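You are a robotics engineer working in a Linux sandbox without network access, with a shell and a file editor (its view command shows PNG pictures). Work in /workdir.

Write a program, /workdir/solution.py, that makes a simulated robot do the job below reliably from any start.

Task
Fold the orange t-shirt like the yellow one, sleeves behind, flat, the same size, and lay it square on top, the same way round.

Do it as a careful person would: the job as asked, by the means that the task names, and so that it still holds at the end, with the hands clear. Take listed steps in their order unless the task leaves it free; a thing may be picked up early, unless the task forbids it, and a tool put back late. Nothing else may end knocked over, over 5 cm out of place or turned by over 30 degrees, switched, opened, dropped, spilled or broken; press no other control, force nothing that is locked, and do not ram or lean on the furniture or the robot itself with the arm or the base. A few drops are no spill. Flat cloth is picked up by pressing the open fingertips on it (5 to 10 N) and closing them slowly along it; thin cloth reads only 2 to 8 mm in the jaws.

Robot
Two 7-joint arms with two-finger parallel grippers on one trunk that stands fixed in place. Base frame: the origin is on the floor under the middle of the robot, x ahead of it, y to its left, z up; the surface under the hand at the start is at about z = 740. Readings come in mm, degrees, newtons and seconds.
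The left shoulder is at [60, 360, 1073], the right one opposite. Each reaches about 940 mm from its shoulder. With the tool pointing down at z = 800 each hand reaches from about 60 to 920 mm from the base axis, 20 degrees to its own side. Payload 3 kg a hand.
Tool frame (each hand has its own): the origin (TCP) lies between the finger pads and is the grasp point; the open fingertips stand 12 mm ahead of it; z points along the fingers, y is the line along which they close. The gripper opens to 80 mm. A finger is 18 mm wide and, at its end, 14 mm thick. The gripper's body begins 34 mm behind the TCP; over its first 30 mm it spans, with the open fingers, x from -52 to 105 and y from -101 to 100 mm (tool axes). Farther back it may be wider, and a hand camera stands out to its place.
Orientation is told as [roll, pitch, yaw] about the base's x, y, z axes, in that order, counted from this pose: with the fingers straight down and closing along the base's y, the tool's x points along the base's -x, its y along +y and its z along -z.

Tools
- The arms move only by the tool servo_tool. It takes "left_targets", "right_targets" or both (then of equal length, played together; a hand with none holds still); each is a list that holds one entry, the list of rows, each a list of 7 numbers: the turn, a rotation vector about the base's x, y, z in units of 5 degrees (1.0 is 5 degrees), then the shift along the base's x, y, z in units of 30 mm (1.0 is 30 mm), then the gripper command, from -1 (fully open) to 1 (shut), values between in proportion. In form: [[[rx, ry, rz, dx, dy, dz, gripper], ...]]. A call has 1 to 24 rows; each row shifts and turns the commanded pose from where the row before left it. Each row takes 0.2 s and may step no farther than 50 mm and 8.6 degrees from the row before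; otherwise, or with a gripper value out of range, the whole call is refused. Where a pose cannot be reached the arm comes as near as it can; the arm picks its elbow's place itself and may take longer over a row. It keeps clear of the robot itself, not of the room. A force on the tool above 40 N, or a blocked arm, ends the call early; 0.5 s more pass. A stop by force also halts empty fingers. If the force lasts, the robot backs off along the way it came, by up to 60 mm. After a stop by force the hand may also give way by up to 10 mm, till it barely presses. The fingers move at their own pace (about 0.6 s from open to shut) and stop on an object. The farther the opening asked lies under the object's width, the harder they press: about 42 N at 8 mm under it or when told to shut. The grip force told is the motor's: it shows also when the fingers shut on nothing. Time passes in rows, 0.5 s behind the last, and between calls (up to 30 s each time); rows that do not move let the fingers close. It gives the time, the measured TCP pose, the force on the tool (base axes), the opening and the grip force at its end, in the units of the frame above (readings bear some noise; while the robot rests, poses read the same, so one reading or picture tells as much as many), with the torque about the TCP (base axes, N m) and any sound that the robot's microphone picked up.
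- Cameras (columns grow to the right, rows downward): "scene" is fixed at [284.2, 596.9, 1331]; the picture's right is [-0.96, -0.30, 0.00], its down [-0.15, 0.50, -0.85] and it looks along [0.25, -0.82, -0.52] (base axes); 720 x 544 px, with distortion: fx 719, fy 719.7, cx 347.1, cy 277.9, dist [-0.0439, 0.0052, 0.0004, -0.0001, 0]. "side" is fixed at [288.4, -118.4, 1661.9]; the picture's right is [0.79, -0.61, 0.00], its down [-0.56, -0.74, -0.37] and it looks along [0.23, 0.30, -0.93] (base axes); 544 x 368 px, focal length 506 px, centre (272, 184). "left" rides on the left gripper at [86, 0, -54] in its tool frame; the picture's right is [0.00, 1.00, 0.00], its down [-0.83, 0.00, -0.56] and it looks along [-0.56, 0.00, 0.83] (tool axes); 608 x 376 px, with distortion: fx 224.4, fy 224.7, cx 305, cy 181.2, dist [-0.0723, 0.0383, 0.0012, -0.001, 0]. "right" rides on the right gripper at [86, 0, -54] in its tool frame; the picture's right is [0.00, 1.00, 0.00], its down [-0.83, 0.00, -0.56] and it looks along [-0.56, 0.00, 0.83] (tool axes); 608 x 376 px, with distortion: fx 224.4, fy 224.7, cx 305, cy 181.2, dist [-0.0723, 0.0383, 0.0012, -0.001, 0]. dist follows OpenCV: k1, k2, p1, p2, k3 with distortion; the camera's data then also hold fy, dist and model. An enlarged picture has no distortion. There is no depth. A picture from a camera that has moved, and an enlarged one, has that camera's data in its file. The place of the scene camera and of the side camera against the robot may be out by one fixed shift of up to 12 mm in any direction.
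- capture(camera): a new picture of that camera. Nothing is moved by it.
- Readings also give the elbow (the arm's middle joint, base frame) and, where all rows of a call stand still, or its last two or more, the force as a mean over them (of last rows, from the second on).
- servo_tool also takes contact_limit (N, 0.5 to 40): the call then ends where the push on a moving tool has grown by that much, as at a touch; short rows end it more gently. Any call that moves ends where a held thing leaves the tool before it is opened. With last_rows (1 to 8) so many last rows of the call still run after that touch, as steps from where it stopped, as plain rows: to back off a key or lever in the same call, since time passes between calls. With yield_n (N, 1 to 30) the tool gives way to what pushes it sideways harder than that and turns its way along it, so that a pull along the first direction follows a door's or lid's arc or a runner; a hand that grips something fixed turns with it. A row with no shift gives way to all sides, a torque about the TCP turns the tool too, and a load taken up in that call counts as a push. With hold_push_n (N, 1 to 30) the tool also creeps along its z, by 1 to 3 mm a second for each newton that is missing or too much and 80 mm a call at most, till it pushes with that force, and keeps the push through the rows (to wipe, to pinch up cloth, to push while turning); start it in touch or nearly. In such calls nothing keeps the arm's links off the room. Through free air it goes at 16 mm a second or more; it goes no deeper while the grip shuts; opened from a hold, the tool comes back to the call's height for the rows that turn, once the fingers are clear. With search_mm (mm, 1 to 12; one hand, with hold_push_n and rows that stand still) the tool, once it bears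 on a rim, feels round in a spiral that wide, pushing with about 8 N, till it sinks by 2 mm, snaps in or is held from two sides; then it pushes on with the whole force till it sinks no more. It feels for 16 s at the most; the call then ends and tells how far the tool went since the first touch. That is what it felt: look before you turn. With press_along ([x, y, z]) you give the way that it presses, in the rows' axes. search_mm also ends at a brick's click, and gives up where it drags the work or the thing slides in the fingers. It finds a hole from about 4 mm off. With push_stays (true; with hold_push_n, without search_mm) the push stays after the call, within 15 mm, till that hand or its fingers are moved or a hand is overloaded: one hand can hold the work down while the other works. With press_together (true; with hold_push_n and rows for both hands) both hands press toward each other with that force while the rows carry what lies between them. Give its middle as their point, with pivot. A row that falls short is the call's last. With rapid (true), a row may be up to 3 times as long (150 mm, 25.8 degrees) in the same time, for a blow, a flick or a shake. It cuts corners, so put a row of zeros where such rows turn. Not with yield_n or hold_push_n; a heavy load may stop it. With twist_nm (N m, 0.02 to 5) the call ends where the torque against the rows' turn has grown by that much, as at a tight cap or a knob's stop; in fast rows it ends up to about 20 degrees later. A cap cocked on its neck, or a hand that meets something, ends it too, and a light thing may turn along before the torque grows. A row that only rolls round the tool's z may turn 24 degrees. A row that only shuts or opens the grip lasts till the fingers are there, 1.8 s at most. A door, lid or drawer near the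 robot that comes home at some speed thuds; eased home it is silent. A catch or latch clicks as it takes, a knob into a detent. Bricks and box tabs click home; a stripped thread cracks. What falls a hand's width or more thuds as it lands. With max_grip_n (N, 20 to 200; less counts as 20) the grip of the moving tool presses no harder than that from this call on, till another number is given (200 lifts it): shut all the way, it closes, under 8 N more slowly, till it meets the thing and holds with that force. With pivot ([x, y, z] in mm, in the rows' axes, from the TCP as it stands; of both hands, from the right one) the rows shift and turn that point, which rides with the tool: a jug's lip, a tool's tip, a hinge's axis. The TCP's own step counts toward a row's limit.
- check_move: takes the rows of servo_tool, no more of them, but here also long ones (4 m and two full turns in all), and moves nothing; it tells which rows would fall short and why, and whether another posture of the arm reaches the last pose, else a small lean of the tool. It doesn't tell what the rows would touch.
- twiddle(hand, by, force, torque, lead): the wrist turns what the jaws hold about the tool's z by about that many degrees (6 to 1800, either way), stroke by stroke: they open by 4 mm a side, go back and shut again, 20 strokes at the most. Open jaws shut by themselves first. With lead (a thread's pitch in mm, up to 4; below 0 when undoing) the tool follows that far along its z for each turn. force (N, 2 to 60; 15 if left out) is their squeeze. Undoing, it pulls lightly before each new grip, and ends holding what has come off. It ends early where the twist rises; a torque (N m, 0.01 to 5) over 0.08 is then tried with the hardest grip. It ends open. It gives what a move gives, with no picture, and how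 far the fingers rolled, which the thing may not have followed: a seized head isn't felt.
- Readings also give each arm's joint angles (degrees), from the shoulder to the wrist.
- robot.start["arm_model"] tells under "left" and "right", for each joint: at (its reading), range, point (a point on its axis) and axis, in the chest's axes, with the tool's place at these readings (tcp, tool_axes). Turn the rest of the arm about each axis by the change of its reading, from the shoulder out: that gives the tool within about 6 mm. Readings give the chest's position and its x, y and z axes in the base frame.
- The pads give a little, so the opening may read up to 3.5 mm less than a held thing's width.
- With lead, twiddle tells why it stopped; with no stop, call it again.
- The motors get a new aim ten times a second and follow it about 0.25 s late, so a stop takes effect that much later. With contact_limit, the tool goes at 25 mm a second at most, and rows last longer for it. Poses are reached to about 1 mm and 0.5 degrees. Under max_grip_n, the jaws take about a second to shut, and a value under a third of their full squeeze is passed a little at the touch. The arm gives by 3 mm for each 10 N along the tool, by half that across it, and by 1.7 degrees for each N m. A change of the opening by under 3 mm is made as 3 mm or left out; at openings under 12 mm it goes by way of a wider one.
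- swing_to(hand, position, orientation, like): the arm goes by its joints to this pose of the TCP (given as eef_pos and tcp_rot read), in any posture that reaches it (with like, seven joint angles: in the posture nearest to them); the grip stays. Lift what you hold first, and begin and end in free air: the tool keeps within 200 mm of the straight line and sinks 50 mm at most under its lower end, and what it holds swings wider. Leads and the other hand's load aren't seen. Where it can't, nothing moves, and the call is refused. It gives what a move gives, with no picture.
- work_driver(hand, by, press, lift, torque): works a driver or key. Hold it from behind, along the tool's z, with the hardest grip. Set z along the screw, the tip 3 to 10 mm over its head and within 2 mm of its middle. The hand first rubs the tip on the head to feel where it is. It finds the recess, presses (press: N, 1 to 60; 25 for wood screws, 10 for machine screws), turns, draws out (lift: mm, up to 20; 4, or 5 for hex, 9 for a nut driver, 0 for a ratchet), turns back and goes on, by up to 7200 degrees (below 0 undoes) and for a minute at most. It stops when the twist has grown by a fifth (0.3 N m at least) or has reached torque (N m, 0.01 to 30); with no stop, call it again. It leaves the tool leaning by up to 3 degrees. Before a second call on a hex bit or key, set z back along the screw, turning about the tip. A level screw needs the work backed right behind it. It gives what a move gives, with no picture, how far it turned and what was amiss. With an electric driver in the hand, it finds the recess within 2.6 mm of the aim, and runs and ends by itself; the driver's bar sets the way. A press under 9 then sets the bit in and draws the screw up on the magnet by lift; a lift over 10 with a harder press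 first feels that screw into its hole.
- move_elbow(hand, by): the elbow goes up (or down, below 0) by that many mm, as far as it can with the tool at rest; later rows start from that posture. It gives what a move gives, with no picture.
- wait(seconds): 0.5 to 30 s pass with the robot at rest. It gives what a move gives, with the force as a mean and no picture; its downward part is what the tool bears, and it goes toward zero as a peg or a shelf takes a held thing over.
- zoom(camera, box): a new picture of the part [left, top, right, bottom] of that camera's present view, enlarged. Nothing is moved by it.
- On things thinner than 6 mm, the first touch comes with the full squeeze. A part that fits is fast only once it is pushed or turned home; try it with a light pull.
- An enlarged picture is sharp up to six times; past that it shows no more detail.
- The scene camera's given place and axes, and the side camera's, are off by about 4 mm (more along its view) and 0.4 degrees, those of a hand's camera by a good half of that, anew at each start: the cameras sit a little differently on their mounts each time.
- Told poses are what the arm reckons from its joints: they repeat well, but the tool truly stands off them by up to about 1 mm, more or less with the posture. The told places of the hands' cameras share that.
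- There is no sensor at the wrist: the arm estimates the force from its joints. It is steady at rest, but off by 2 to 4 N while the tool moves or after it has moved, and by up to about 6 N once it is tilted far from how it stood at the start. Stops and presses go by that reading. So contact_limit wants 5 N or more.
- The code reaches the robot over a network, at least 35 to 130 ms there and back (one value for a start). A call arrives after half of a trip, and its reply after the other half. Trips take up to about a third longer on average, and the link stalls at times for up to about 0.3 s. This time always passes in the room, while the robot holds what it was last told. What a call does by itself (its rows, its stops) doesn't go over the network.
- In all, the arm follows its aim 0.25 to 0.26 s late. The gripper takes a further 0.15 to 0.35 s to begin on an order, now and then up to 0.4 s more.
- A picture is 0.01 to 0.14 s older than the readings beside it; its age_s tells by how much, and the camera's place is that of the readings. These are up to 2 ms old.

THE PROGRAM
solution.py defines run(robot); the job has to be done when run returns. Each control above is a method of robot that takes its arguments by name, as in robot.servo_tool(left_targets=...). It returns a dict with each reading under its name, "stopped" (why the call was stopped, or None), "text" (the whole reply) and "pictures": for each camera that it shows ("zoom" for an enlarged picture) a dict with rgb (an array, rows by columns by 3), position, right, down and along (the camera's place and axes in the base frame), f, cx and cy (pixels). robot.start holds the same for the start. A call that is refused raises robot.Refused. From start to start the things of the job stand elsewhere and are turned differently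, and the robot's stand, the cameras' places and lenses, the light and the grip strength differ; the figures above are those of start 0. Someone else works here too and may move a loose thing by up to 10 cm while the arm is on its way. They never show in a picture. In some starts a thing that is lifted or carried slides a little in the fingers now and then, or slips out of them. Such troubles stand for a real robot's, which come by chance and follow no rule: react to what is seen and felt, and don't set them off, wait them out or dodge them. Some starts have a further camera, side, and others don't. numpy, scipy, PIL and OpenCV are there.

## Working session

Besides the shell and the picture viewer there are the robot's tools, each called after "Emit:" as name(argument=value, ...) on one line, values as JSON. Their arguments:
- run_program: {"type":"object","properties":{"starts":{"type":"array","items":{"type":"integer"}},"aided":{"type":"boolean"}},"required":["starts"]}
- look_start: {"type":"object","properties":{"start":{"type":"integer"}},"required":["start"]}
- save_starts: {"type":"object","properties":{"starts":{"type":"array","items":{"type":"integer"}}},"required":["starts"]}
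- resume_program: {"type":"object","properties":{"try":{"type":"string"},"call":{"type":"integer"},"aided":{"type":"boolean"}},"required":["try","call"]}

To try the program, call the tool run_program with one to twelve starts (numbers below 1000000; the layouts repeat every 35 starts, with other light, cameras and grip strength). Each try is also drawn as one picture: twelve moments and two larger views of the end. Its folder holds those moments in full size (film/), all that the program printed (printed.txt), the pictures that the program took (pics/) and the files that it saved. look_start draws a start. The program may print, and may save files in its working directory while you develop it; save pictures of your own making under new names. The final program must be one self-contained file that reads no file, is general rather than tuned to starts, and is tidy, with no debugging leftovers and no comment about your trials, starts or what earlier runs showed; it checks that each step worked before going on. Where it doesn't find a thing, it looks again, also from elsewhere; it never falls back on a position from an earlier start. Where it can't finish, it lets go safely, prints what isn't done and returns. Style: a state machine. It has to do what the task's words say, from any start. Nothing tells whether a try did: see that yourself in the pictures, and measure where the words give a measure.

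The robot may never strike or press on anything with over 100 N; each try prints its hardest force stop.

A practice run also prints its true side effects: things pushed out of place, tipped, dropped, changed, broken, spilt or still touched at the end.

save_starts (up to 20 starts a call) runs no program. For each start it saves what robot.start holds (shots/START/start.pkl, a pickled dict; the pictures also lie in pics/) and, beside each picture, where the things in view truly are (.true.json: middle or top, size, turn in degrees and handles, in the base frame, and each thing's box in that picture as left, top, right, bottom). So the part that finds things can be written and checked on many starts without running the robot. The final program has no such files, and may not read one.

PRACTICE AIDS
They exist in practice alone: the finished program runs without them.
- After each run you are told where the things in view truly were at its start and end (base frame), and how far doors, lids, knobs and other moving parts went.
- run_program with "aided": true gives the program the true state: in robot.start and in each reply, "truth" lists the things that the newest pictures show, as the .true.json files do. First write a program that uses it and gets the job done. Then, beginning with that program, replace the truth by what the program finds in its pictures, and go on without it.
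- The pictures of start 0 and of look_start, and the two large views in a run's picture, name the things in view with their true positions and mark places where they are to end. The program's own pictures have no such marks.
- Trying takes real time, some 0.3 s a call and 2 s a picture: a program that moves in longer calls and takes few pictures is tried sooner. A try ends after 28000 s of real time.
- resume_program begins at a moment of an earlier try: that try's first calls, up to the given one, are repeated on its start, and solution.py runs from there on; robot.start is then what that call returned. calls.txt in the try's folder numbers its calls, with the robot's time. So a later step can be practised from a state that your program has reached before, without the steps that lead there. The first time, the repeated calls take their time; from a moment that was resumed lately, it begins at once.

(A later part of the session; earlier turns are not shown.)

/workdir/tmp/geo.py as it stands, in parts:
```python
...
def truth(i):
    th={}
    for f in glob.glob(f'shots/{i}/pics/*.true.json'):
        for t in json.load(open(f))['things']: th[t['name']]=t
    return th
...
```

View /workdir/tmp/a.png

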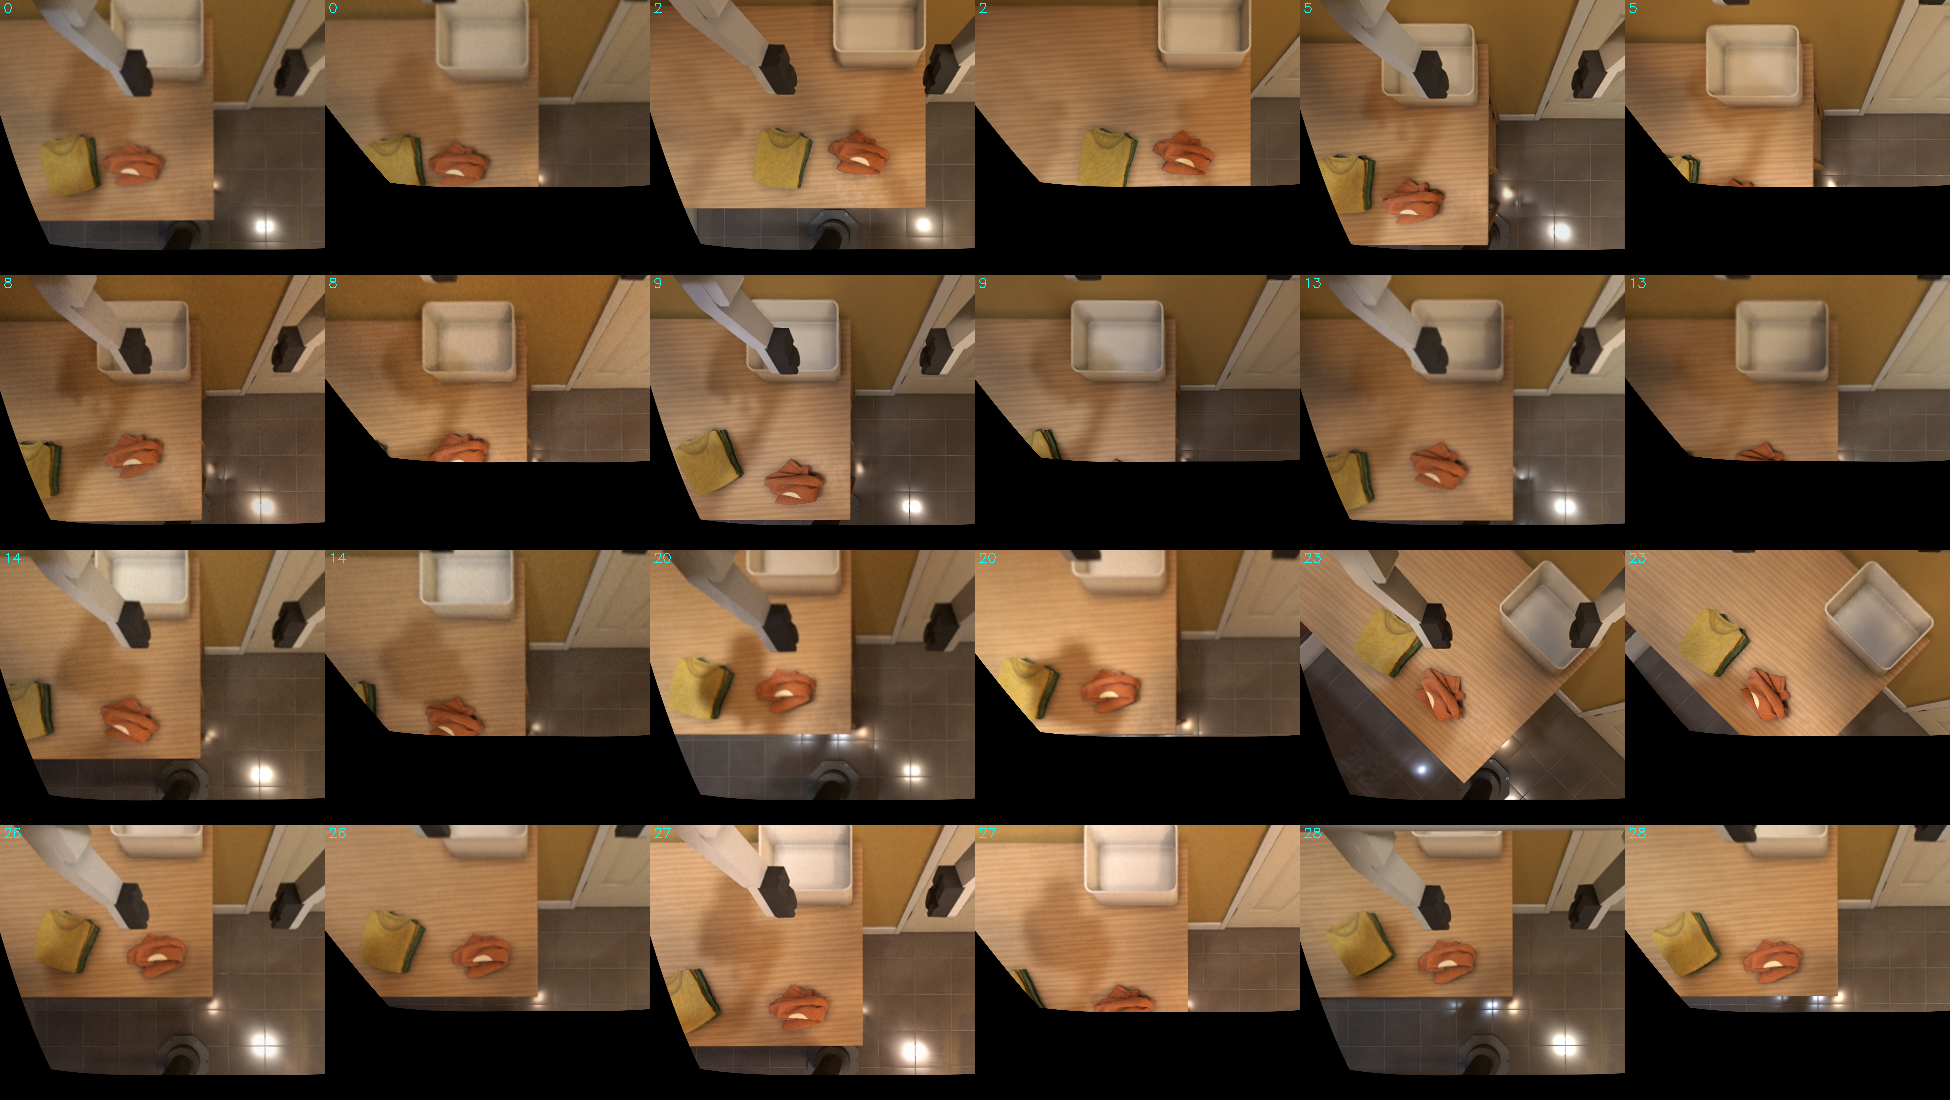

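```bash
cd /workdir; ls; ls tmp; cat tmp/lib2.py
```

```text
pics
runs
shots
solution.py
start0
tmp
a.png
b.png
c1.py
geo.py
lib0.py
lib1.py
lib2.py
looks.py
m1.png
m1.py
m2.png
ov.py
rp.py
show.py
x10.py
x11.py
x12.py
x15.py
x9.py
import time, json, pickle, os, re
import numpy as np, cv2
from scipy.spatial.transform import Rotation as Rot
HANDS=('left','right'); SIDE={'left':1,'right':-1}; OTHER={'left':'right','right':'left'}
LOG=open('log.txt','w'); LOOKS=[]
def P(*a): print(*a,file=LOG,flush=True)
def rot(r=0,p=0,y=0): return Rot.from_euler('xyz',[r,p,y],degrees=True)
def V(*a): return np.array(a,float)
def unit(v): v=np.array(v,float); return v/np.linalg.norm(v)
def gcmd(w): return float(np.clip(1-w/40,-1,1))
def yaw_of(v,near):
    y=np.degrees(np.arctan2(v[1],v[0]))-90
    return y+180*np.round((near-y)/180)
def fit_rigid(src,dst):
    src=np.array(src,float); dst=np.array(dst,float); a=src.mean(0); b=dst.mean(0)
    U,_,Vt=np.linalg.svd((dst-b).T@(src-a)); M=U@Vt
    return M,b-M@a
def stretch(h,p,R):
    z=R.apply([0,0,-1]); d=np.array(p)-207*z-V(60,360*SIDE[h],1073); a=d@z
    return np.hypot(a,np.linalg.norm(d-a*z)-88)
def lean(h,p,R,hinge=False,lim=704):
    if stretch(h,p,R)<=lim: return R
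    ax=unit(np.cross(R.apply([0,0,-1]),np.array(p)-V(60,360*SIDE[h],1073)))
    if hinge: y=R.apply([0,1,0]); ax=y*np.sign(y@ax)
    Qs=[Rot.from_rotvec(ax*a,degrees=True)*R for a in range(0,26 if hinge else 62,2)]
    return min(Qs,key=lambda Q:max(lim,stretch(h,p,Q)))
def project(p, X):
    d=np.asarray(X,float)-np.asarray(p['position'])
    x=d@np.asarray(p['right']); y=d@np.asarray(p['down']); z=d@np.asarray(p['along'])
    ok=z>1; z=np.where(ok,z,1); x=x/z; y=y/z; r2=x*x+y*y
    if p.get('dist') is not None:
        k1,k2,p1,p2,k3=p['dist']; s=1+k1*r2+k2*r2*r2+k3*r2**3
        x,y=x*s+2*p1*x*y+p2*(r2+2*x*x), y*s+p1*(r2+2*y*y)+2*p2*x*y
    return np.where(ok&(r2<4),p['f']*x+p['cx'],-1e4),p.get('fy',p['f'])*y+p['cy']
def orange(p):
    f=np.log(cv2.GaussianBlur(p['rgb'].astype('f4'),(0,0),0.8)+4); g=f[...,0]-f[...,1]+.6*(f[...,2]-f[...,1])
    return g-np.median(g)
def cloth_points(p,c,z=746,r=340,res=2):
    X,Y=np.meshgrid(np.arange(c[0]-r,c[0]+r,res),np.arange(c[1]-r,c[1]+r,res),indexing='ij')
    u,v=project(p,np.stack([X,Y,np.full(X.shape,z)],-1))
    g=cv2.remap(orange(p),u.astype('f4'),v.astype('f4'),cv2.INTER_LINEAR)
    m=cv2.morphologyEx((g>.15).astype('u1'),cv2.MORPH_OPEN,np.ones((3,3)))
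    n,l,st,_=cv2.connectedComponentsWithStats(m); m=l==1+np.argmax(st[1:,4])
    return np.c_[X[m],Y[m]]
class B:
    def __init__(s,robot):
        s.r=robot; s.last=robot.start; s.t0=time.time(); s.T=None
        s.g={h:(gcmd(robot.start[h+'_width']) if robot.start[h+'_width']>20 else 1.0) for h in HANDS}
        s.p={}; s.R={}; s.N={}
        for h in HANDS: s.sync(h)
        s.note(robot.start)
    def note(s,r):
        for t in r.get('truth',[]) or []:
            if 'orange' in t['name']: s.T=t
            if 'yellow' in t['name']: s.Y=t
    def sync(s,h): s.p[h]=s.pos(h); s.N[h]=s.R[h]=rot(*s.last[h+'_tcp_rot'])
    def pos(s,h): return np.array(s.last[h+'_eef_pos'],float)
    def log(s,tag='',hands=HANDS):
        l=s.last
        P(f"[{tag}] t={l['t']}",*[f"{h[0]} {np.round(l[h+'_eef_pos']).astype(int).tolist()} {np.round(l[h+'_tcp_rot']).astype(int).tolist()} Fz{l[h+'_ft_force'][2]} w{l[h+'_width']} q{np.round(l[h+'_joint angles']).astype(int).tolist()}" for h in hands])
    def go(s,*ways,**kw):
        hands=[h for h in HANDS if any(h in w for w in ways)]
        rows={h:[] for h in hands}
        for w in ways:
            n=w.get('n',1); d={}
            for h in hands:
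                p,R,g=(list(w.get(h,()))+[None]*3)[:3]
                if p is None and R is None: p,R=s.p[h],s.R[h]
                else:
                    p=s.p[h] if p is None else np.array(p,float)
                    if R is not None: s.N[h]=R
                    R=lean(h,p,s.N[h])
                g=s.g[h] if g is None else g
                dp=p-s.p[h]; dr=(R*s.R[h].inv()).as_rotvec(degrees=True)
                d[h]=(dp,dr,s.g[h],g); s.p[h]=p; s.R[h]=R; s.g[h]=g
                n=max(n,int(np.ceil(np.linalg.norm(dp)/w.get('step',48))),int(np.ceil(np.linalg.norm(dr)/w.get('astep',8.4))))
            for h,(dp,dr,g0,g1) in d.items():
                rows[h]+=[[*map(float,dr/n/5),*map(float,dp/n/30),float(g0+(g1-g0)*(k+1)/n if w.get('slow') else g1)] for k in range(n)]
        N=len(rows[hands[0]])
        for k in range(0,N,24):
            s.last=s.r.servo_tool(**{h+'_targets':[v[k:k+24]] for h,v in rows.items()},**kw)
            s.note(s.last)
            if s.last['stopped'] or 'short' in s.last['text']:
                P('!!',[l[:200] for l in s.last['text'].split('\n') if not re.match(r'(t:|left_|right_|chest|left j|right j)',l)])
                for h in hands: s.sync(h)
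                return False
        if 'hold_push_n' in kw:
            for h in hands: s.sync(h)
        return True
    def cap(s,c):
        r=s.r.capture(camera=c); s.note(r)
        return r['pictures'][c]
    def own(s): return np.array(s.T['own_corners'],float)
    def pinch(s,tg,w=44,top=744,F=9,shift=None,snap=False):
        """tg: hand -> (xy of the fingertips' middle, R)"""
        at={}
        for h,(p,R) in tg.items():
            R=lean(h,V(*p,top+12),R,hinge=True,lim=700); z=R.apply([0,0,-1]); x=R.apply([1,0,0])
            at[h]=(V(*p,top)-z*12+V(0,0,9*abs(x[2])),R)
        s.go({h:(p+V(0,0,70),R,gcmd(w)) for h,(p,R) in at.items()},{h:(p+V(0,0,14),) for h,(p,R) in at.items()},{**{h:(p-V(0,0,4),) for h,(p,R) in at.items()},'n':2})
        for _ in range(4):
            f={h:s.last[h+'_ft_force'][2] for h in at}
            if all(F-3<v<F+6 for v in f.values()): break
            s.go({h:(s.p[h]-V(0,0,np.clip((F-f[h])*.55,-6,5)),) for h in at})
        s.log('down',at)
        if shift is None: s.go({h:(None,None,1) for h in at})
        else: s.go({**{h:(None,None,1) for h in at}} if False else {**{h:(s.p[h]+V(0,0,.01),None,1) for h in at}},{**{h:(s.p[h]+V(*shift[h],0),) for h in at},'n':2},{**{h:() for h in at},'n':3})
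        s.log('pinched',at)
        if snap:
            for h in at: s.cap(h)
    def park(s,h): return ([600,470*SIDE[h],930],rot(),-1)
    def look(s,c,tag,h='right',up=()):
        ways=[{k:(s.p[k]+V(0,0,70),) for k in up}] if up else []
        s.go(*ways,{h:([c[0]+15,c[1],1150],rot(0,16,0),-1),OTHER[h]:s.park(OTHER[h])})
        for k in HANDS:
            q=s.last[k+'_joint angles']
            if abs(q[0])>70 or abs(q[2])>70:
                P('posture',k,q)
                try: s.last=s.r.swing_to(hand=k,position=s.last[k+'_eef_pos'],orientation=s.last[k+'_tcp_rot'],like=[0,0,0,120,0,60,0]); s.sync(k); P('  ->',s.last[k+'_joint angles'])
                except s.r.Refused as e: P('  refused',e)
        p=s.cap(h); P('look',tag,'t',s.last['t'],'real',int(time.time()-s.t0),'own',s.own().astype(int).tolist(),'neck',s.T['neck'],'top',s.T['top_z'])
        LOOKS.append((tag,[p],s.T)); pickle.dump(LOOKS,open('looks.pkl','wb'))
        return cloth_points(p,c)



def spread(b,su,inset,up,near=370,yc=-75):
    T=b.T; OPEN=gcmd(36)
    c=np.array(T['centre']); q=np.array(T['corners']); 
    p=q[np.argmax(q[:,0])]; g=p[:2]+unit((c-p)[:2])*20
    b.go(dict(left=([520,400,1050],rot(0,-30,-45))))
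    b.pinch(dict(right=(g,rot())),50,745)
    b.go(dict(right=([*g,900],)),dict(right=([520,-120,1390],rot(0,0,90)),left=([520,160,1010],rot(0,-50,-90))),dict(left=(),n=5)); b.cap('left'); b.log('lift')
    R=rot(0,-70,-90); z=R.apply([0,0,-1])
    t=b.own()[0]+V(0,0,18)
    b.go(dict(left=(t-z*110,R))); b.cap('left')
    t=b.own()[0]+V(0,0,18)
    b.go(dict(left=(t+z*5,R),step=30),dict(left=(None,None,1))); b.log('gripped')
    RL,RR=rot(0,0,-90),rot(0,0,90)
    def two(x,z,w,**kw): return dict(left=([x,yc+w/2,z],RL),right=([x,yc-w/2,z],RR),**kw)
    rel=dict(left=(None,None,OPEN),right=(None,None,OPEN))
    if up: b.go(two(700,1130,380),two(750,1070,445)); b.go(two(400,768,440),rel)
    else: b.go(two(450,1130,380),two(370,1070,445)); b.go(two(720,768,440),rel)
    b.look([560,yc],'D',up=HANDS)
    o=b.own(); M,t=fit_rigid([(160,430),(247,105),(0,18)],[o[0,:2],o[3,:2],b.T['neck'][:2]])
    a=np.degrees(np.arctan2(M[1,0],M[0,0])); dd=(su-52)*0.47+inset
    b.pinch(dict(left=(t+M@V(su,dd),rot(0,0,a-180)),right=(t+M@V(-su,dd),rot(0,0,a))),44)
    lift=dict(left=(b.p['left']+V(0,0,150),),right=(b.p['right']+V(0,0,150),))
    if up:
        b.go(lift,two(near-20,1190,2*su+4),dict(left=(),n=2))
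        b.go(two(near-10,1140,2*su+4),two(near+455-dd,768,2*su+4),rel)
    else:
        b.go(lift,two(620,1190,2*su+4),two(near+470,1190,2*su+4),dict(left=(),n=2))
        b.go(two(near+485,1140,2*su+4),two(near+30+dd,768,2*su+4),rel)
    return b.look([near+250,yc],'F1',up=HANDS)
```

```bash
cd /workdir; cat tmp/x11.py; echo ------; cat tmp/x12.py; echo -----; cat tmp/x15.py; echo ----; cat tmp/geo.py tmp/looks.py tmp/rp.py
```

```text
#     up su inset  td  th  gu gd  w over
VAR=[(1,145,27,  70,160,70,45,44,20),(1,145,22, 110,160,70,45,44,20),(1,155,27, 70,190,72,40,44,20),(1,155,22,110,190,66,50,50,20),(1,145,27,90,130,74,45,50,0),(1,150,27,45,180,70,45,44,40),
     (0,145,27,0,0,70,20,40,20),(0,145,22,0,0,70,14,40,20),(0,155,27,0,0,74,24,50,20),(0,155,22,0,0,74,16,30,20),(0,150,27,0,0,70,10,50,0),(0,150,27,0,0,70,30,44,40)]
def run(robot):
    b=B(robot)
    var=int(re.search(r'start(\d+)',os.getcwd()).group(1))//35%12
    up,su,inset,td,th,gu,gd,gw,over=VAR[var]; P(var,VAR[var])
    pts=spread(b,su,inset,up); C=[610,-75]
    o=b.own(); nk=V(*b.T['neck'][:2]); hm=(o[0,:2]+o[1,:2])/2; d=unit(hm-nk); u=unit(V(-d[1],d[0])*d[0]); top=hm-d*428
    def W(q): return top+u*q[0]+d*q[1]
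    def UD(p): return np.stack([(p[...,:2]-top)@u,(p[...,:2]-top)@d],-1)
    def take(h,g,cd,w):
        cw=u*cd[0]+d*cd[1]
        b.go({OTHER[h]:b.park(OTHER[h]),h:([*W(g),900],rot(0,0,yaw_of(cw,0)),gcmd(w))})
        b.pinch({h:(W(g),rot(0,0,yaw_of(cw,0)))},w)
    def fold(h,g,cd,e,w=44,k=.8):
        take(h,g,cd,w)
        g=UD(b.p[h]); r=np.linalg.norm(e-g)/2
        b.go(*[{h:([*W(g+(e-g)*(1-np.cos(np.radians(ph)))/2),757+k*r*np.sin(np.radians(ph))+14*ph/180],),'step':30} for ph in (45,90,135,180)],{h:(None,None,gcmd(26))},{h:([*W(e+unit(e-g)*22),776],)},{h:([*W(e+unit(e-g)*25),850],)})
    def tuck(s,g,cd,e,hh):
        h='left' if s>0 else 'right'; take(h,g,cd,40); m=e-V(s*(hh-12),0); R=rot(0,0,yaw_of(u,0))
        b.go({h:([*W(m),752+hh-18],R),'step':35},{h:(),'n':2},{h:([*W(e-V(s*14,0)),768],),'step':30},{h:(None,None,gcmd(24))},{h:([*W(e+V(s*5,0)),785],)},{h:([*W(e+V(s*5,0)),850],)})
    def sleeve(s,pts):
        if up: return tuck(s,V(s*94,td),V(1,0),V(s*94,td),th)
        q=UD(pts); q=q[q[:,1]<225]; h='left' if s>0 else 'right'
        tip=q[np.argmax(q@V(s,.1))]; P('tip',tip)
        g=tip+V(-s*17,2); L=np.linalg.norm(g-V(s*132,38))-30; fold(h,g,V(s,0),V(s*56,38)+unit(V(-s*1,.75))*L,k=.7)
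    def hem(s,pts):
        c=UD(b.own()[0 if s>0 else 1]); h='left' if s>0 else 'right'; P('corner',c)
        if s*c[0]<100: return
        if not up: return fold(h,c+V(-s*14,-16),V(s,0),V(s*48,412),w=40)
        ax=unit(c-V(s*30,430)); n=V(-ax[1],ax[0])*s
        tuck(s,c-ax*68-n*22,ax,V(s*92,408),95)
    sleeve(-1,pts); sleeve(1,pts); pts=b.look(C,'side1')
    hem(-1,pts); hem(1,pts); pts=b.look(C,'side2')
    q=UD(pts); hd=np.max(q[abs(q[:,0])<10,1]); cd=np.min(q[abs(q[:,0])<60,1]); m=q[(q[:,1]>cd+30)&(q[:,1]<cd+60),0]; um=(m.min()+m.max())/2; P('hem d',hd,'collar d',cd,'u',m.min(),m.max())
    def RR(h,a,t=18): return rot(0,0,a-90*SIDE[h])*rot(0,-t,0)
    a=np.degrees(np.arctan2(u[1],u[0]))-90
    def pair(uu,dd,z,**kw): return {**{h:([*W(V(um+SIDE[h]*uu,dd)),z],RR(h,a)) for h in HANDS},**kw}
    def grab(uu,dd,w,top,F=9):
        b.go(pair(130,dd,900)); b.pinch({h:(W(V(um+SIDE[h]*uu,dd)),RR(h,a)) for h in HANDS},w,top,F,snap=True)
    def grip(w): return {h:(None,None,gcmd(w)) for h in HANDS}
    Y=b.Y; ya=Y['yaw']+90; pd=V(np.cos(np.radians(ya)),np.sin(np.radians(ya))); pu=V(-pd[1],pd[0]); pc=V(*Y['centre'][:2])
    def on(s,z,uu=gu+2,**kw): return {**{h:([*(pc+pd*s+pu*SIDE[h]*uu),z],RR(h,ya,18 if h=='left' else 40)) for h in HANDS},**kw}
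    grab(gu,cd+gd,gw,750,11); gm=gd+gw/2; Lh=hd-cd-gm+12; step=30
    b.go(pair(gu+2,cd+gd+60,880),pair(gu+2,cd+gd+200,1080),pair(gu+2,cd+gd+230,782+Lh+50),on(60,782+Lh+40),on(90,782+Lh+30,step=20),dict(left=(),n=5)); b.log('over'); b.cap('scene'); b.cap('side')
    b.go(on(90,782+Lh-4,step=15),on(-112-over,782+Lh-200-over,step=step)); b.cap('scene'); b.cap('side'); b.cap('left'); b.cap('right')
    e=114-gm
    b.go(on(-50,782+Lh-225,step=step),on(e-55,865,step=step),on(e,822,step=step),on(e+3,814),grip(30)); b.log('laid')
    b.go(on(e+gm+20,816,step=20),on(e+gm+25,880,uu=gu+30))
    b.go(dict(right=([480,-50,1000],rot(0,0,45))))
    b.look(pc,'placed','left'); b.r.zoom(camera='left',box=[170,20,440,220]); P(b.T)
------
#    mode gu gd w
VAR=[(2,68,14,50),(2,68,22,64),(6,68,35,50),(2,68,6,60)]
def run(robot):
    b=B(robot); P('real start',time.time())
    var=(int(re.search(r'(\d+)_',os.path.basename(os.getcwd())).group(1))-12)%4
    mode,gu,gd,gw=VAR[var]; P(var,VAR[var]); C=[610,-75]
    pts=cloth_points(robot.start['pictures']['right'],C)
    c,_,an=cv2.minAreaRect(pts.astype('f4')); an=np.radians((an+45)%90-45); d=V(np.cos(an),np.sin(an)); u=V(-d[1],d[0]); top=V(*c)-d*215
    def W(q): return top+u*q[0]+d*q[1]
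    def UD(p): return np.stack([(p[...,:2]-top)@u,(p[...,:2]-top)@d],-1)
    q=UD(pts); hd=np.max(q[abs(q[:,0])<60,1]); cd=np.min(q[abs(q[:,0])<60,1]); um=0; P('hem d',hd,'collar d',cd)
    def RR(h,a,t=18): return rot(0,0,a-90*SIDE[h])*rot(0,-t,0)
    a=np.degrees(an)
    def pair(uu,dd,z,**kw): return {**{h:([*W(V(um+SIDE[h]*uu,dd)),z],RR(h,a)) for h in HANDS},**kw}
    def grab(uu,dd,w,top,F=9):
        b.go(pair(130,dd,900)); b.pinch({h:(W(V(um+SIDE[h]*uu,dd)),RR(h,a)) for h in HANDS},w,top,F,snap=True)
    def grip(w): return {h:(None,None,gcmd(w)) for h in HANDS}
    ya=8; pd=V(np.cos(np.radians(ya)),np.sin(np.radians(ya))); pu=V(-pd[1],pd[0]); pc=V(559,317)
    def on(s,z,uu=gu+2,t=30,**kw): return {**{h:([*(pc+pd*s+pu*SIDE[h]*uu),z],RR(h,ya,18 if h=='left' else t)) for h in HANDS},**kw}
    def arc(uu,g,e,step=40): return [pair(uu,g+(e-g)*(1-np.cos(np.radians(ph)))/2,765+.8*abs(g-e)/2*np.sin(np.radians(ph))+10*ph/180,step=step) for ph in (30,60,90,120,150,180)]
    if mode==2:
        grab(66,hd-17,44,748); e=cd+20+39
        b.go(*arc(68,hd-17,e),grip(30),pair(68,e-50,778,step=25),pair(130,e-55,880))
    else:
        grab(68,cd+28,44,748); e=hd+15-50
        b.go(*arc(70,cd+28,e,49)[1::2],grip(30),pair(70,e+60,780,step=25),pair(130,e+60,880))
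    pts=b.look([560,-75],'packet'); q=UD(pts); m=q[abs(q[:,0])<60,1]; P('packet d',m.min(),m.max())
    f=m.max() if mode==2 else m.min(); sg=1 if mode==2 else -1
    k=q[abs(q[:,1]-(f-sg*30))<15,0]; um=(k.min()+k.max())/2; P('u',k.min(),k.max())
    grab(gu,f-sg*gd,gw,756,12); gm=gd+gw/2; Lh=m.max()-m.min()-gm+12; e=-114+(gm if mode==2 else gd)
    b.go(pair(gu+2,f-sg*60,860),pair(gu+2,f-sg*170,782+Lh+45),on(100,782+Lh+40),on(140,782+Lh+25),dict(left=(),n=3)); b.log('over'); b.cap('left'); b.cap('right')
    b.go(on(e+8,826,step=30),on(e,816),grip(30)); b.log('laid')
    if mode==2: b.go(on(e-gm-20,820,step=20),on(e-gm-25,880,uu=gu+30))
    else: b.go(on(e-5,880,uu=gu+10))
    b.go(dict(right=([520,-50,950],rot(0,0,45))))
    b.look(pc,'placed','left'); b.r.zoom(camera='left',box=[170,20,440,220]); P(b.T); P('real end',time.time())
-----
def run(robot):
    b=B(robot); out={}
    for k in HANDS:
        b.last=robot.swing_to(hand=k,position=[540,240*SIDE[k],1230],orientation=[0,20,0],like=[-45,25,50,100,-20,100,0]); b.sync(k)
    b.log('s1'); out['s']=[b.cap(h) for h in HANDS]
    b.go({h:([600,240*SIDE[h],1250],rot(0,0,0)) for h in HANDS}); b.log('s2'); out['s']+=[b.cap(h) for h in HANDS]
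    out['T']=b.T; out['Y']=b.Y
    c=b.Y['centre']; b.go(dict(left=([c[0]+40,c[1],1030],rot(0,22,0)),right=b.park('right'))); b.log('pile'); out['pile']=b.cap('left')
    c=b.T['centre']; b.go(dict(right=([c[0]+30,c[1],1030],rot(0,16,0)),left=b.park('left'))); b.log('heap'); out['heap']=b.cap('right')
    b.go({h:([250,150*SIDE[h],900],rot(0,0,-90*SIDE[h])) for h in HANDS}); b.log('near')
    b.go({h:([250,150*SIDE[h],1190],) for h in HANDS}); b.log('nearhigh')
    b.go({h:([850,150*SIDE[h],1150],) for h in HANDS}); b.log('farhigh')
    pickle.dump(out,open('survey.pkl','wb'))
----
import numpy as np, cv2, pickle, json, glob
def project(p, P):
    P=np.asarray(P,float); d=P-np.asarray(p['position'])
    x=d@np.asarray(p['right']); y=d@np.asarray(p['down']); z=d@np.asarray(p['along'])
    ok=z>1
    z=np.where(ok,z,1); x=x/z; y=y/z
    r2=x*x+y*y
    if 'dist' in p and p['dist'] is not None:
        k1,k2,p1,p2,k3=p['dist']
        s=1+k1*r2+k2*r2*r2+k3*r2**3
        x,y=x*s+2*p1*x*y+p2*(r2+2*x*x), y*s+p1*(r2+2*y*y)+2*p2*x*y
    u=p['f']*x+p['cx']; v=p.get('fy',p['f'])*y+p['cy']
    u=np.where(ok&(r2<4),u,-1e4)
    return u,v
def ortho(p, x0,x1,y0,y1,z,res=2.0):
    xs=np.arange(x1,x0,-res); ys=np.arange(y1,y0,-res)
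    X,Y=np.meshgrid(xs,ys,indexing='ij')
    u,v=project(p,np.stack([X,Y,np.full_like(X,z)],-1))
    return cv2.remap(p['rgb'],u.astype('f4'),v.astype('f4'),cv2.INTER_LINEAR)
def truth(i):
    th={}
    for f in glob.glob(f'shots/{i}/pics/*.true.json'):
        for t in json.load(open(f))['things']: th[t['name']]=t
    return th
def loadpic(f):
    p=json.load(open(f.replace('.png','.json'))); p['rgb']=cv2.imread(f)[...,::-1].copy(); return p
def save(f,im): cv2.imwrite(f,np.ascontiguousarray(im[...,::-1]) if im.ndim==3 else im)
def tile(ims,n):
    h=max(i.shape[0] for i in ims); w=max(i.shape[1] for i in ims)
    ims=[np.pad(i,((0,h-i.shape[0]),(0,w-i.shape[1]),(0,0))) for i in ims]
    while len(ims)%n: ims.append(np.zeros_like(ims[0]))
    return np.vstack([np.hstack(ims[k:k+n]) for k in range(0,len(ims),n)])
import sys; sys.path.insert(0,'/workdir/tmp')
from geo import *
run=sys.argv[1]; tags=sys.argv[2].split(','); n=int(sys.argv[3]); res=float(sys.argv[4]) if len(sys.argv)>4 else 2
box=eval(sys.argv[5]) if len(sys.argv)>5 else (370,880,-310,160)
only=eval(sys.argv[6]) if len(sys.argv)>6 else None
ims=[]
for d in sorted(glob.glob(f'runs/{run}_start*'),key=lambda s:int(s.split('start')[1])):
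    s=int(d.split('start')[1])
    if only and s//35%12 not in only: continue
    try: L=pickle.load(open(d+'/looks.pkl','rb'))
    except Exception: continue
    for tag,ps,T in L:
        if tag in tags:
            bx=box; z=748
            if tag.startswith('placed'): w=(box[1]-box[0])/2; h=(box[3]-box[2])/2; bx=(559-w,559+w,317-h,317+h); z=795
            o=ortho(ps[-1],*bx,z,res); o=np.uint8(np.clip(o*(135/np.median(o[...,0])),0,255)); cv2.putText(o,f'v{s//35%12} '+tag,(3,12),0,.45,(0,255,255)); ims.append(o)
save('tmp/a.png',tile(ims,n))
import sys; sys.path.insert(0,'/workdir/tmp')
from geo import *
ims=[]
for d in sys.argv[2:]:
    for f in sorted(glob.glob(f'runs/{d}*/pics/*.png'))[eval('slice('+sys.argv[1]+')')]:
        im=cv2.imread(f)[...,::-1]
        if 'scene' in f or 'side' in f: im=cv2.resize(im,(498,376))
        else: im=im[::-1,::-1][:376,55:553]
        im=im.copy(); cv2.putText(im,d+f[-13:-4],(3,12),0,.45,(0,255,255)); ims.append(im)
save('tmp/a.png',tile(ims,4))
```

```bash
cd /workdir; ls runs | awk -F_ '{print $1}' | sort | uniq -c; ls runs/014_start249 runs/014_start249/pics; cat runs/014_start249/log.txt | cut -c1-260; python -c "
import sys; sys.path.insert(0,'tmp')
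from geo import *
for i in range(35):
    t=truth(i)
    s=''
    for k,v in t.items():
        c=v.get('centre') or v.get('top') 
        s+=f\"{k[:8]}:{np.round(c[:2]).astype(int).tolist() if c else None},{v.get('yaw')} \"
    print(i,s)
"
```

```text
      1 002
      1 004
      4 005
      8 006
     12 007
     12 008
     12 009
     12 010
     12 011
      1 012
      1 013
      1 014
     12 015
runs/014_start249:
calls.txt
film
film.png
log.txt
looks.pkl
pics
printed.txt
solution.py

runs/014_start249/pics:
052_right.json
052_right.png
058_left.json
058_left.png
059_right.json
059_right.png
064_right.json
064_right.png
072_left.json
072_left.png
073_right.json
073_right.png
075_left.json
075_left.png
076_right.json
076_right.png
082_left.json
082_left.png
083_zoom.json
083_zoom.png
real start 1798169035.6075814
2 (6, 68, 35, 50)
hem d 435.9859361274956 collar d -6.0193451839640515
[down] t=104.7 l [434, 0, 758] [0, -18, -89] Fz7.9 w44.1 q[163, -51, -134, 130, -76, 18, 0] r [436, -143, 758] [-1, -18, 91] Fz9.4 w43.7 q[21, 25, 13, 143, 72, 10, -130]
[pinched] t=106.3 l [435, -1, 758] [0, -18, -89] Fz8.5 w3.6 q[163, -51, -133, 129, -75, 18, -1] r [438, -144, 758] [0, -18, 91] Fz9.1 w4.4 q[21, 25, 13, 143, 71, 10, -129]
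!! ['left hand out of reach, approached as far as the arm can: row 11 (row 11: joint 1, 2 at its end (1 is at the shoulder); short by 21.0 mm and 1.0 degrees)']
posture left [93.7, -63.6, -93.0, 120.5, -68.5, 74.5, 31.0]
  -> [6.9, 12.3, -18.4, 126.0, 5.3, 42.2, -14.6]
look packet t 117.1 real 82 own [[819, -10, 749], [815, -93, 752], [765, -7, 770], [767, -5, 751]] neck [846.0, -72.0, 742.0] top 778.0
packet d 220.4825317407915 448.15091332694504
u -88.83766026013802 93.60366909340978
[down] t=125.0 l [668, 7, 763] [0, -18, -89] Fz10.4 w49.4 q[18, 50, 12, 94, 14, 28, -76] r [671, -137, 762] [0, -18, 91] Fz10.0 w50.0 q[26, 44, -8, 103, 43, 34, -107]
[pinched] t=127.8 l [668, 7, 762] [0, -18, -89] Fz9.8 w8.0 q[18, 50, 12, 94, 14, 28, -76] r [671, -136, 762] [-1, -18, 91] Fz5.5 w6.9 q[26, 44, -8, 103, 43, 34, -107]
[over] t=133.4 l [688, 407, 986] [0, -18, -82] Fz-0.5 w7.6 q[-12, 19, 4, 106, 20, 56, -102] r [708, 268, 988] [-20, -41, 100] Fz-1.1 w6.5 q[44, 62, -3, 48, 39, 35, -74]
[laid] t=141.1 l [471, 377, 815] [0, -18, -82] Fz-0.1 w29.6 q[-14, 11, 11, 151, 45, 23, -128] r [491, 238, 816] [0, -30, 98] Fz-0.5 w30.4 q[51, 46, 3, 93, 47, 26, -86]
look placed t 147.9 real 292 own [[610, 381, 796], [614, 309, 796], [579, 378, 812], [571, 375, 792]] neck [645.0, 323.0, 783.0] top 827.0
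{'name': 'orange t-shirt', 'centre': [540.0, 323.0, 796.0], 'corners': [[621.0, 428.0, 803.0], [438.0, 391.0, 790.0], [467.0, 227.0, 782.0], [655.0, 235.0, 792.0]], 'top_z': 827.0, 'own_corners': [[610.0, 381.0, 796.0], [614.0, 309.0, 796.0], [579.0, 378.0, 81
real end 1798169329.219452
0 orange t:[540, 55],None folded y:[542, 304],-78.0 folded g:[555, 305],-81.0 
1 orange t:[597, -95],None folded y:[506, 313],-89.0 folded g:[517, 306],-91.0 
2 orange t:[580, -239],None folded y:[566, 64],-100.0 folded g:[575, 50],-103.0 
3 orange t:[596, -68],None folded y:[627, 254],-110.0 folded g:[633, 246],-112.0 
4 orange t:[546, -100],None folded y:[559, 317],-82.0 folded g:[572, 316],-85.0 
5 orange t:[394, 129],None folded y:[467, 397],-90.0 folded g:[478, 389],-92.0 
6 orange t:[427, -176],None folded y:[413, 202],-95.0 folded g:[422, 188],-98.0 
7 orange t:[533, 44],None folded y:[591, 344],-97.0 folded g:[600, 329],-100.0 
8 orange t:[485, 56],None folded y:[429, 457],-89.0 folded g:[440, 449],-91.0 
9 orange t:[369, 9],None folded y:[457, 344],-63.0 folded g:[469, 339],-66.0 washing :[895, -5],-90.0 
10 orange t:[412, 0],None folded y:[495, 309],-116.0 folded g:[499, 303],-119.0 
11 orange t:[506, -15],None folded y:[494, 291],-79.0 folded g:[508, 292],-82.0 
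12 orange t:[504, -36],None folded y:[436, 252],-98.0 folded g:[445, 237],-100.0 
13 orange t:[434, 33],None folded y:[380, 409],-76.0 folded g:[393, 410],-78.0 
14 orange t:[516, 67],None folded y:[560, 478],-81.0 folded g:[573, 478],-83.0 
15 orange t:[606, -55],None folded y:[579, 356],-87.0 folded g:[591, 350],-90.0 
16 orange t:[464, -148],None folded y:[462, 142],-68.0 folded g:[475, 140],-71.0 
17 orange t:[533, 48],None folded y:[529, 401],-114.0 folded g:[533, 395],-117.0 
18 orange t:[513, -74],None folded y:[587, 268],-79.0 folded g:[600, 269],-82.0 
19 orange t:[537, -61],None folded y:[483, 243],-82.0 folded g:[497, 242],-85.0 
20 orange t:[641, 45],None folded y:[650, 381],-106.0 folded g:[657, 371],-108.0 
21 orange t:[362, 26],None folded y:[405, 326],-62.0 folded g:[418, 321],-65.0 
22 orange t:[463, -43],None folded y:[429, 325],-104.0 folded g:[436, 314],-107.0 washing :[895, -55],-90.0 
23 orange t:[611, 26],None folded y:[819, 236],-126.0 folded g:[829, 226],-128.0 washing :[877, -389],-135.0 
24 orange t:[447, -75],None folded y:[402, 370],-82.0 folded g:[416, 369],-85.0 
25 orange t:[523, 18],None folded y:[543, 346],-68.0 folded g:[556, 344],-71.0 
26 orange t:[681, -41],None folded y:[735, 319],-107.0 folded g:[742, 309],-110.0 
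27 orange t:[470, -13],None folded y:[497, 427],-59.0 folded g:[509, 423],-61.0 
28 orange t:[659, -3],None folded y:[725, 339],-58.0 folded g:[737, 334],-61.0 
29 orange t:[555, 33],None folded y:[525, 438],-99.0 folded g:[534, 423],-101.0 
30 orange t:[589, -85],None folded y:[543, 230],-72.0 folded g:[556, 230],-75.0 
31 orange t:[386, -110],None folded y:[413, 328],-97.0 folded g:[422, 313],-100.0 
32 orange t:[460, -66],None folded y:[596, 259],-83.0 folded g:[609, 257],-86.0 
33 orange t:[370, -81],None folded y:[429, 294],-69.0 folded g:[442, 292],-71.0 
34 orange t:[507, 65],None folded y:[484, 343],-82.0 folded g:[497, 342],-84.0 
```

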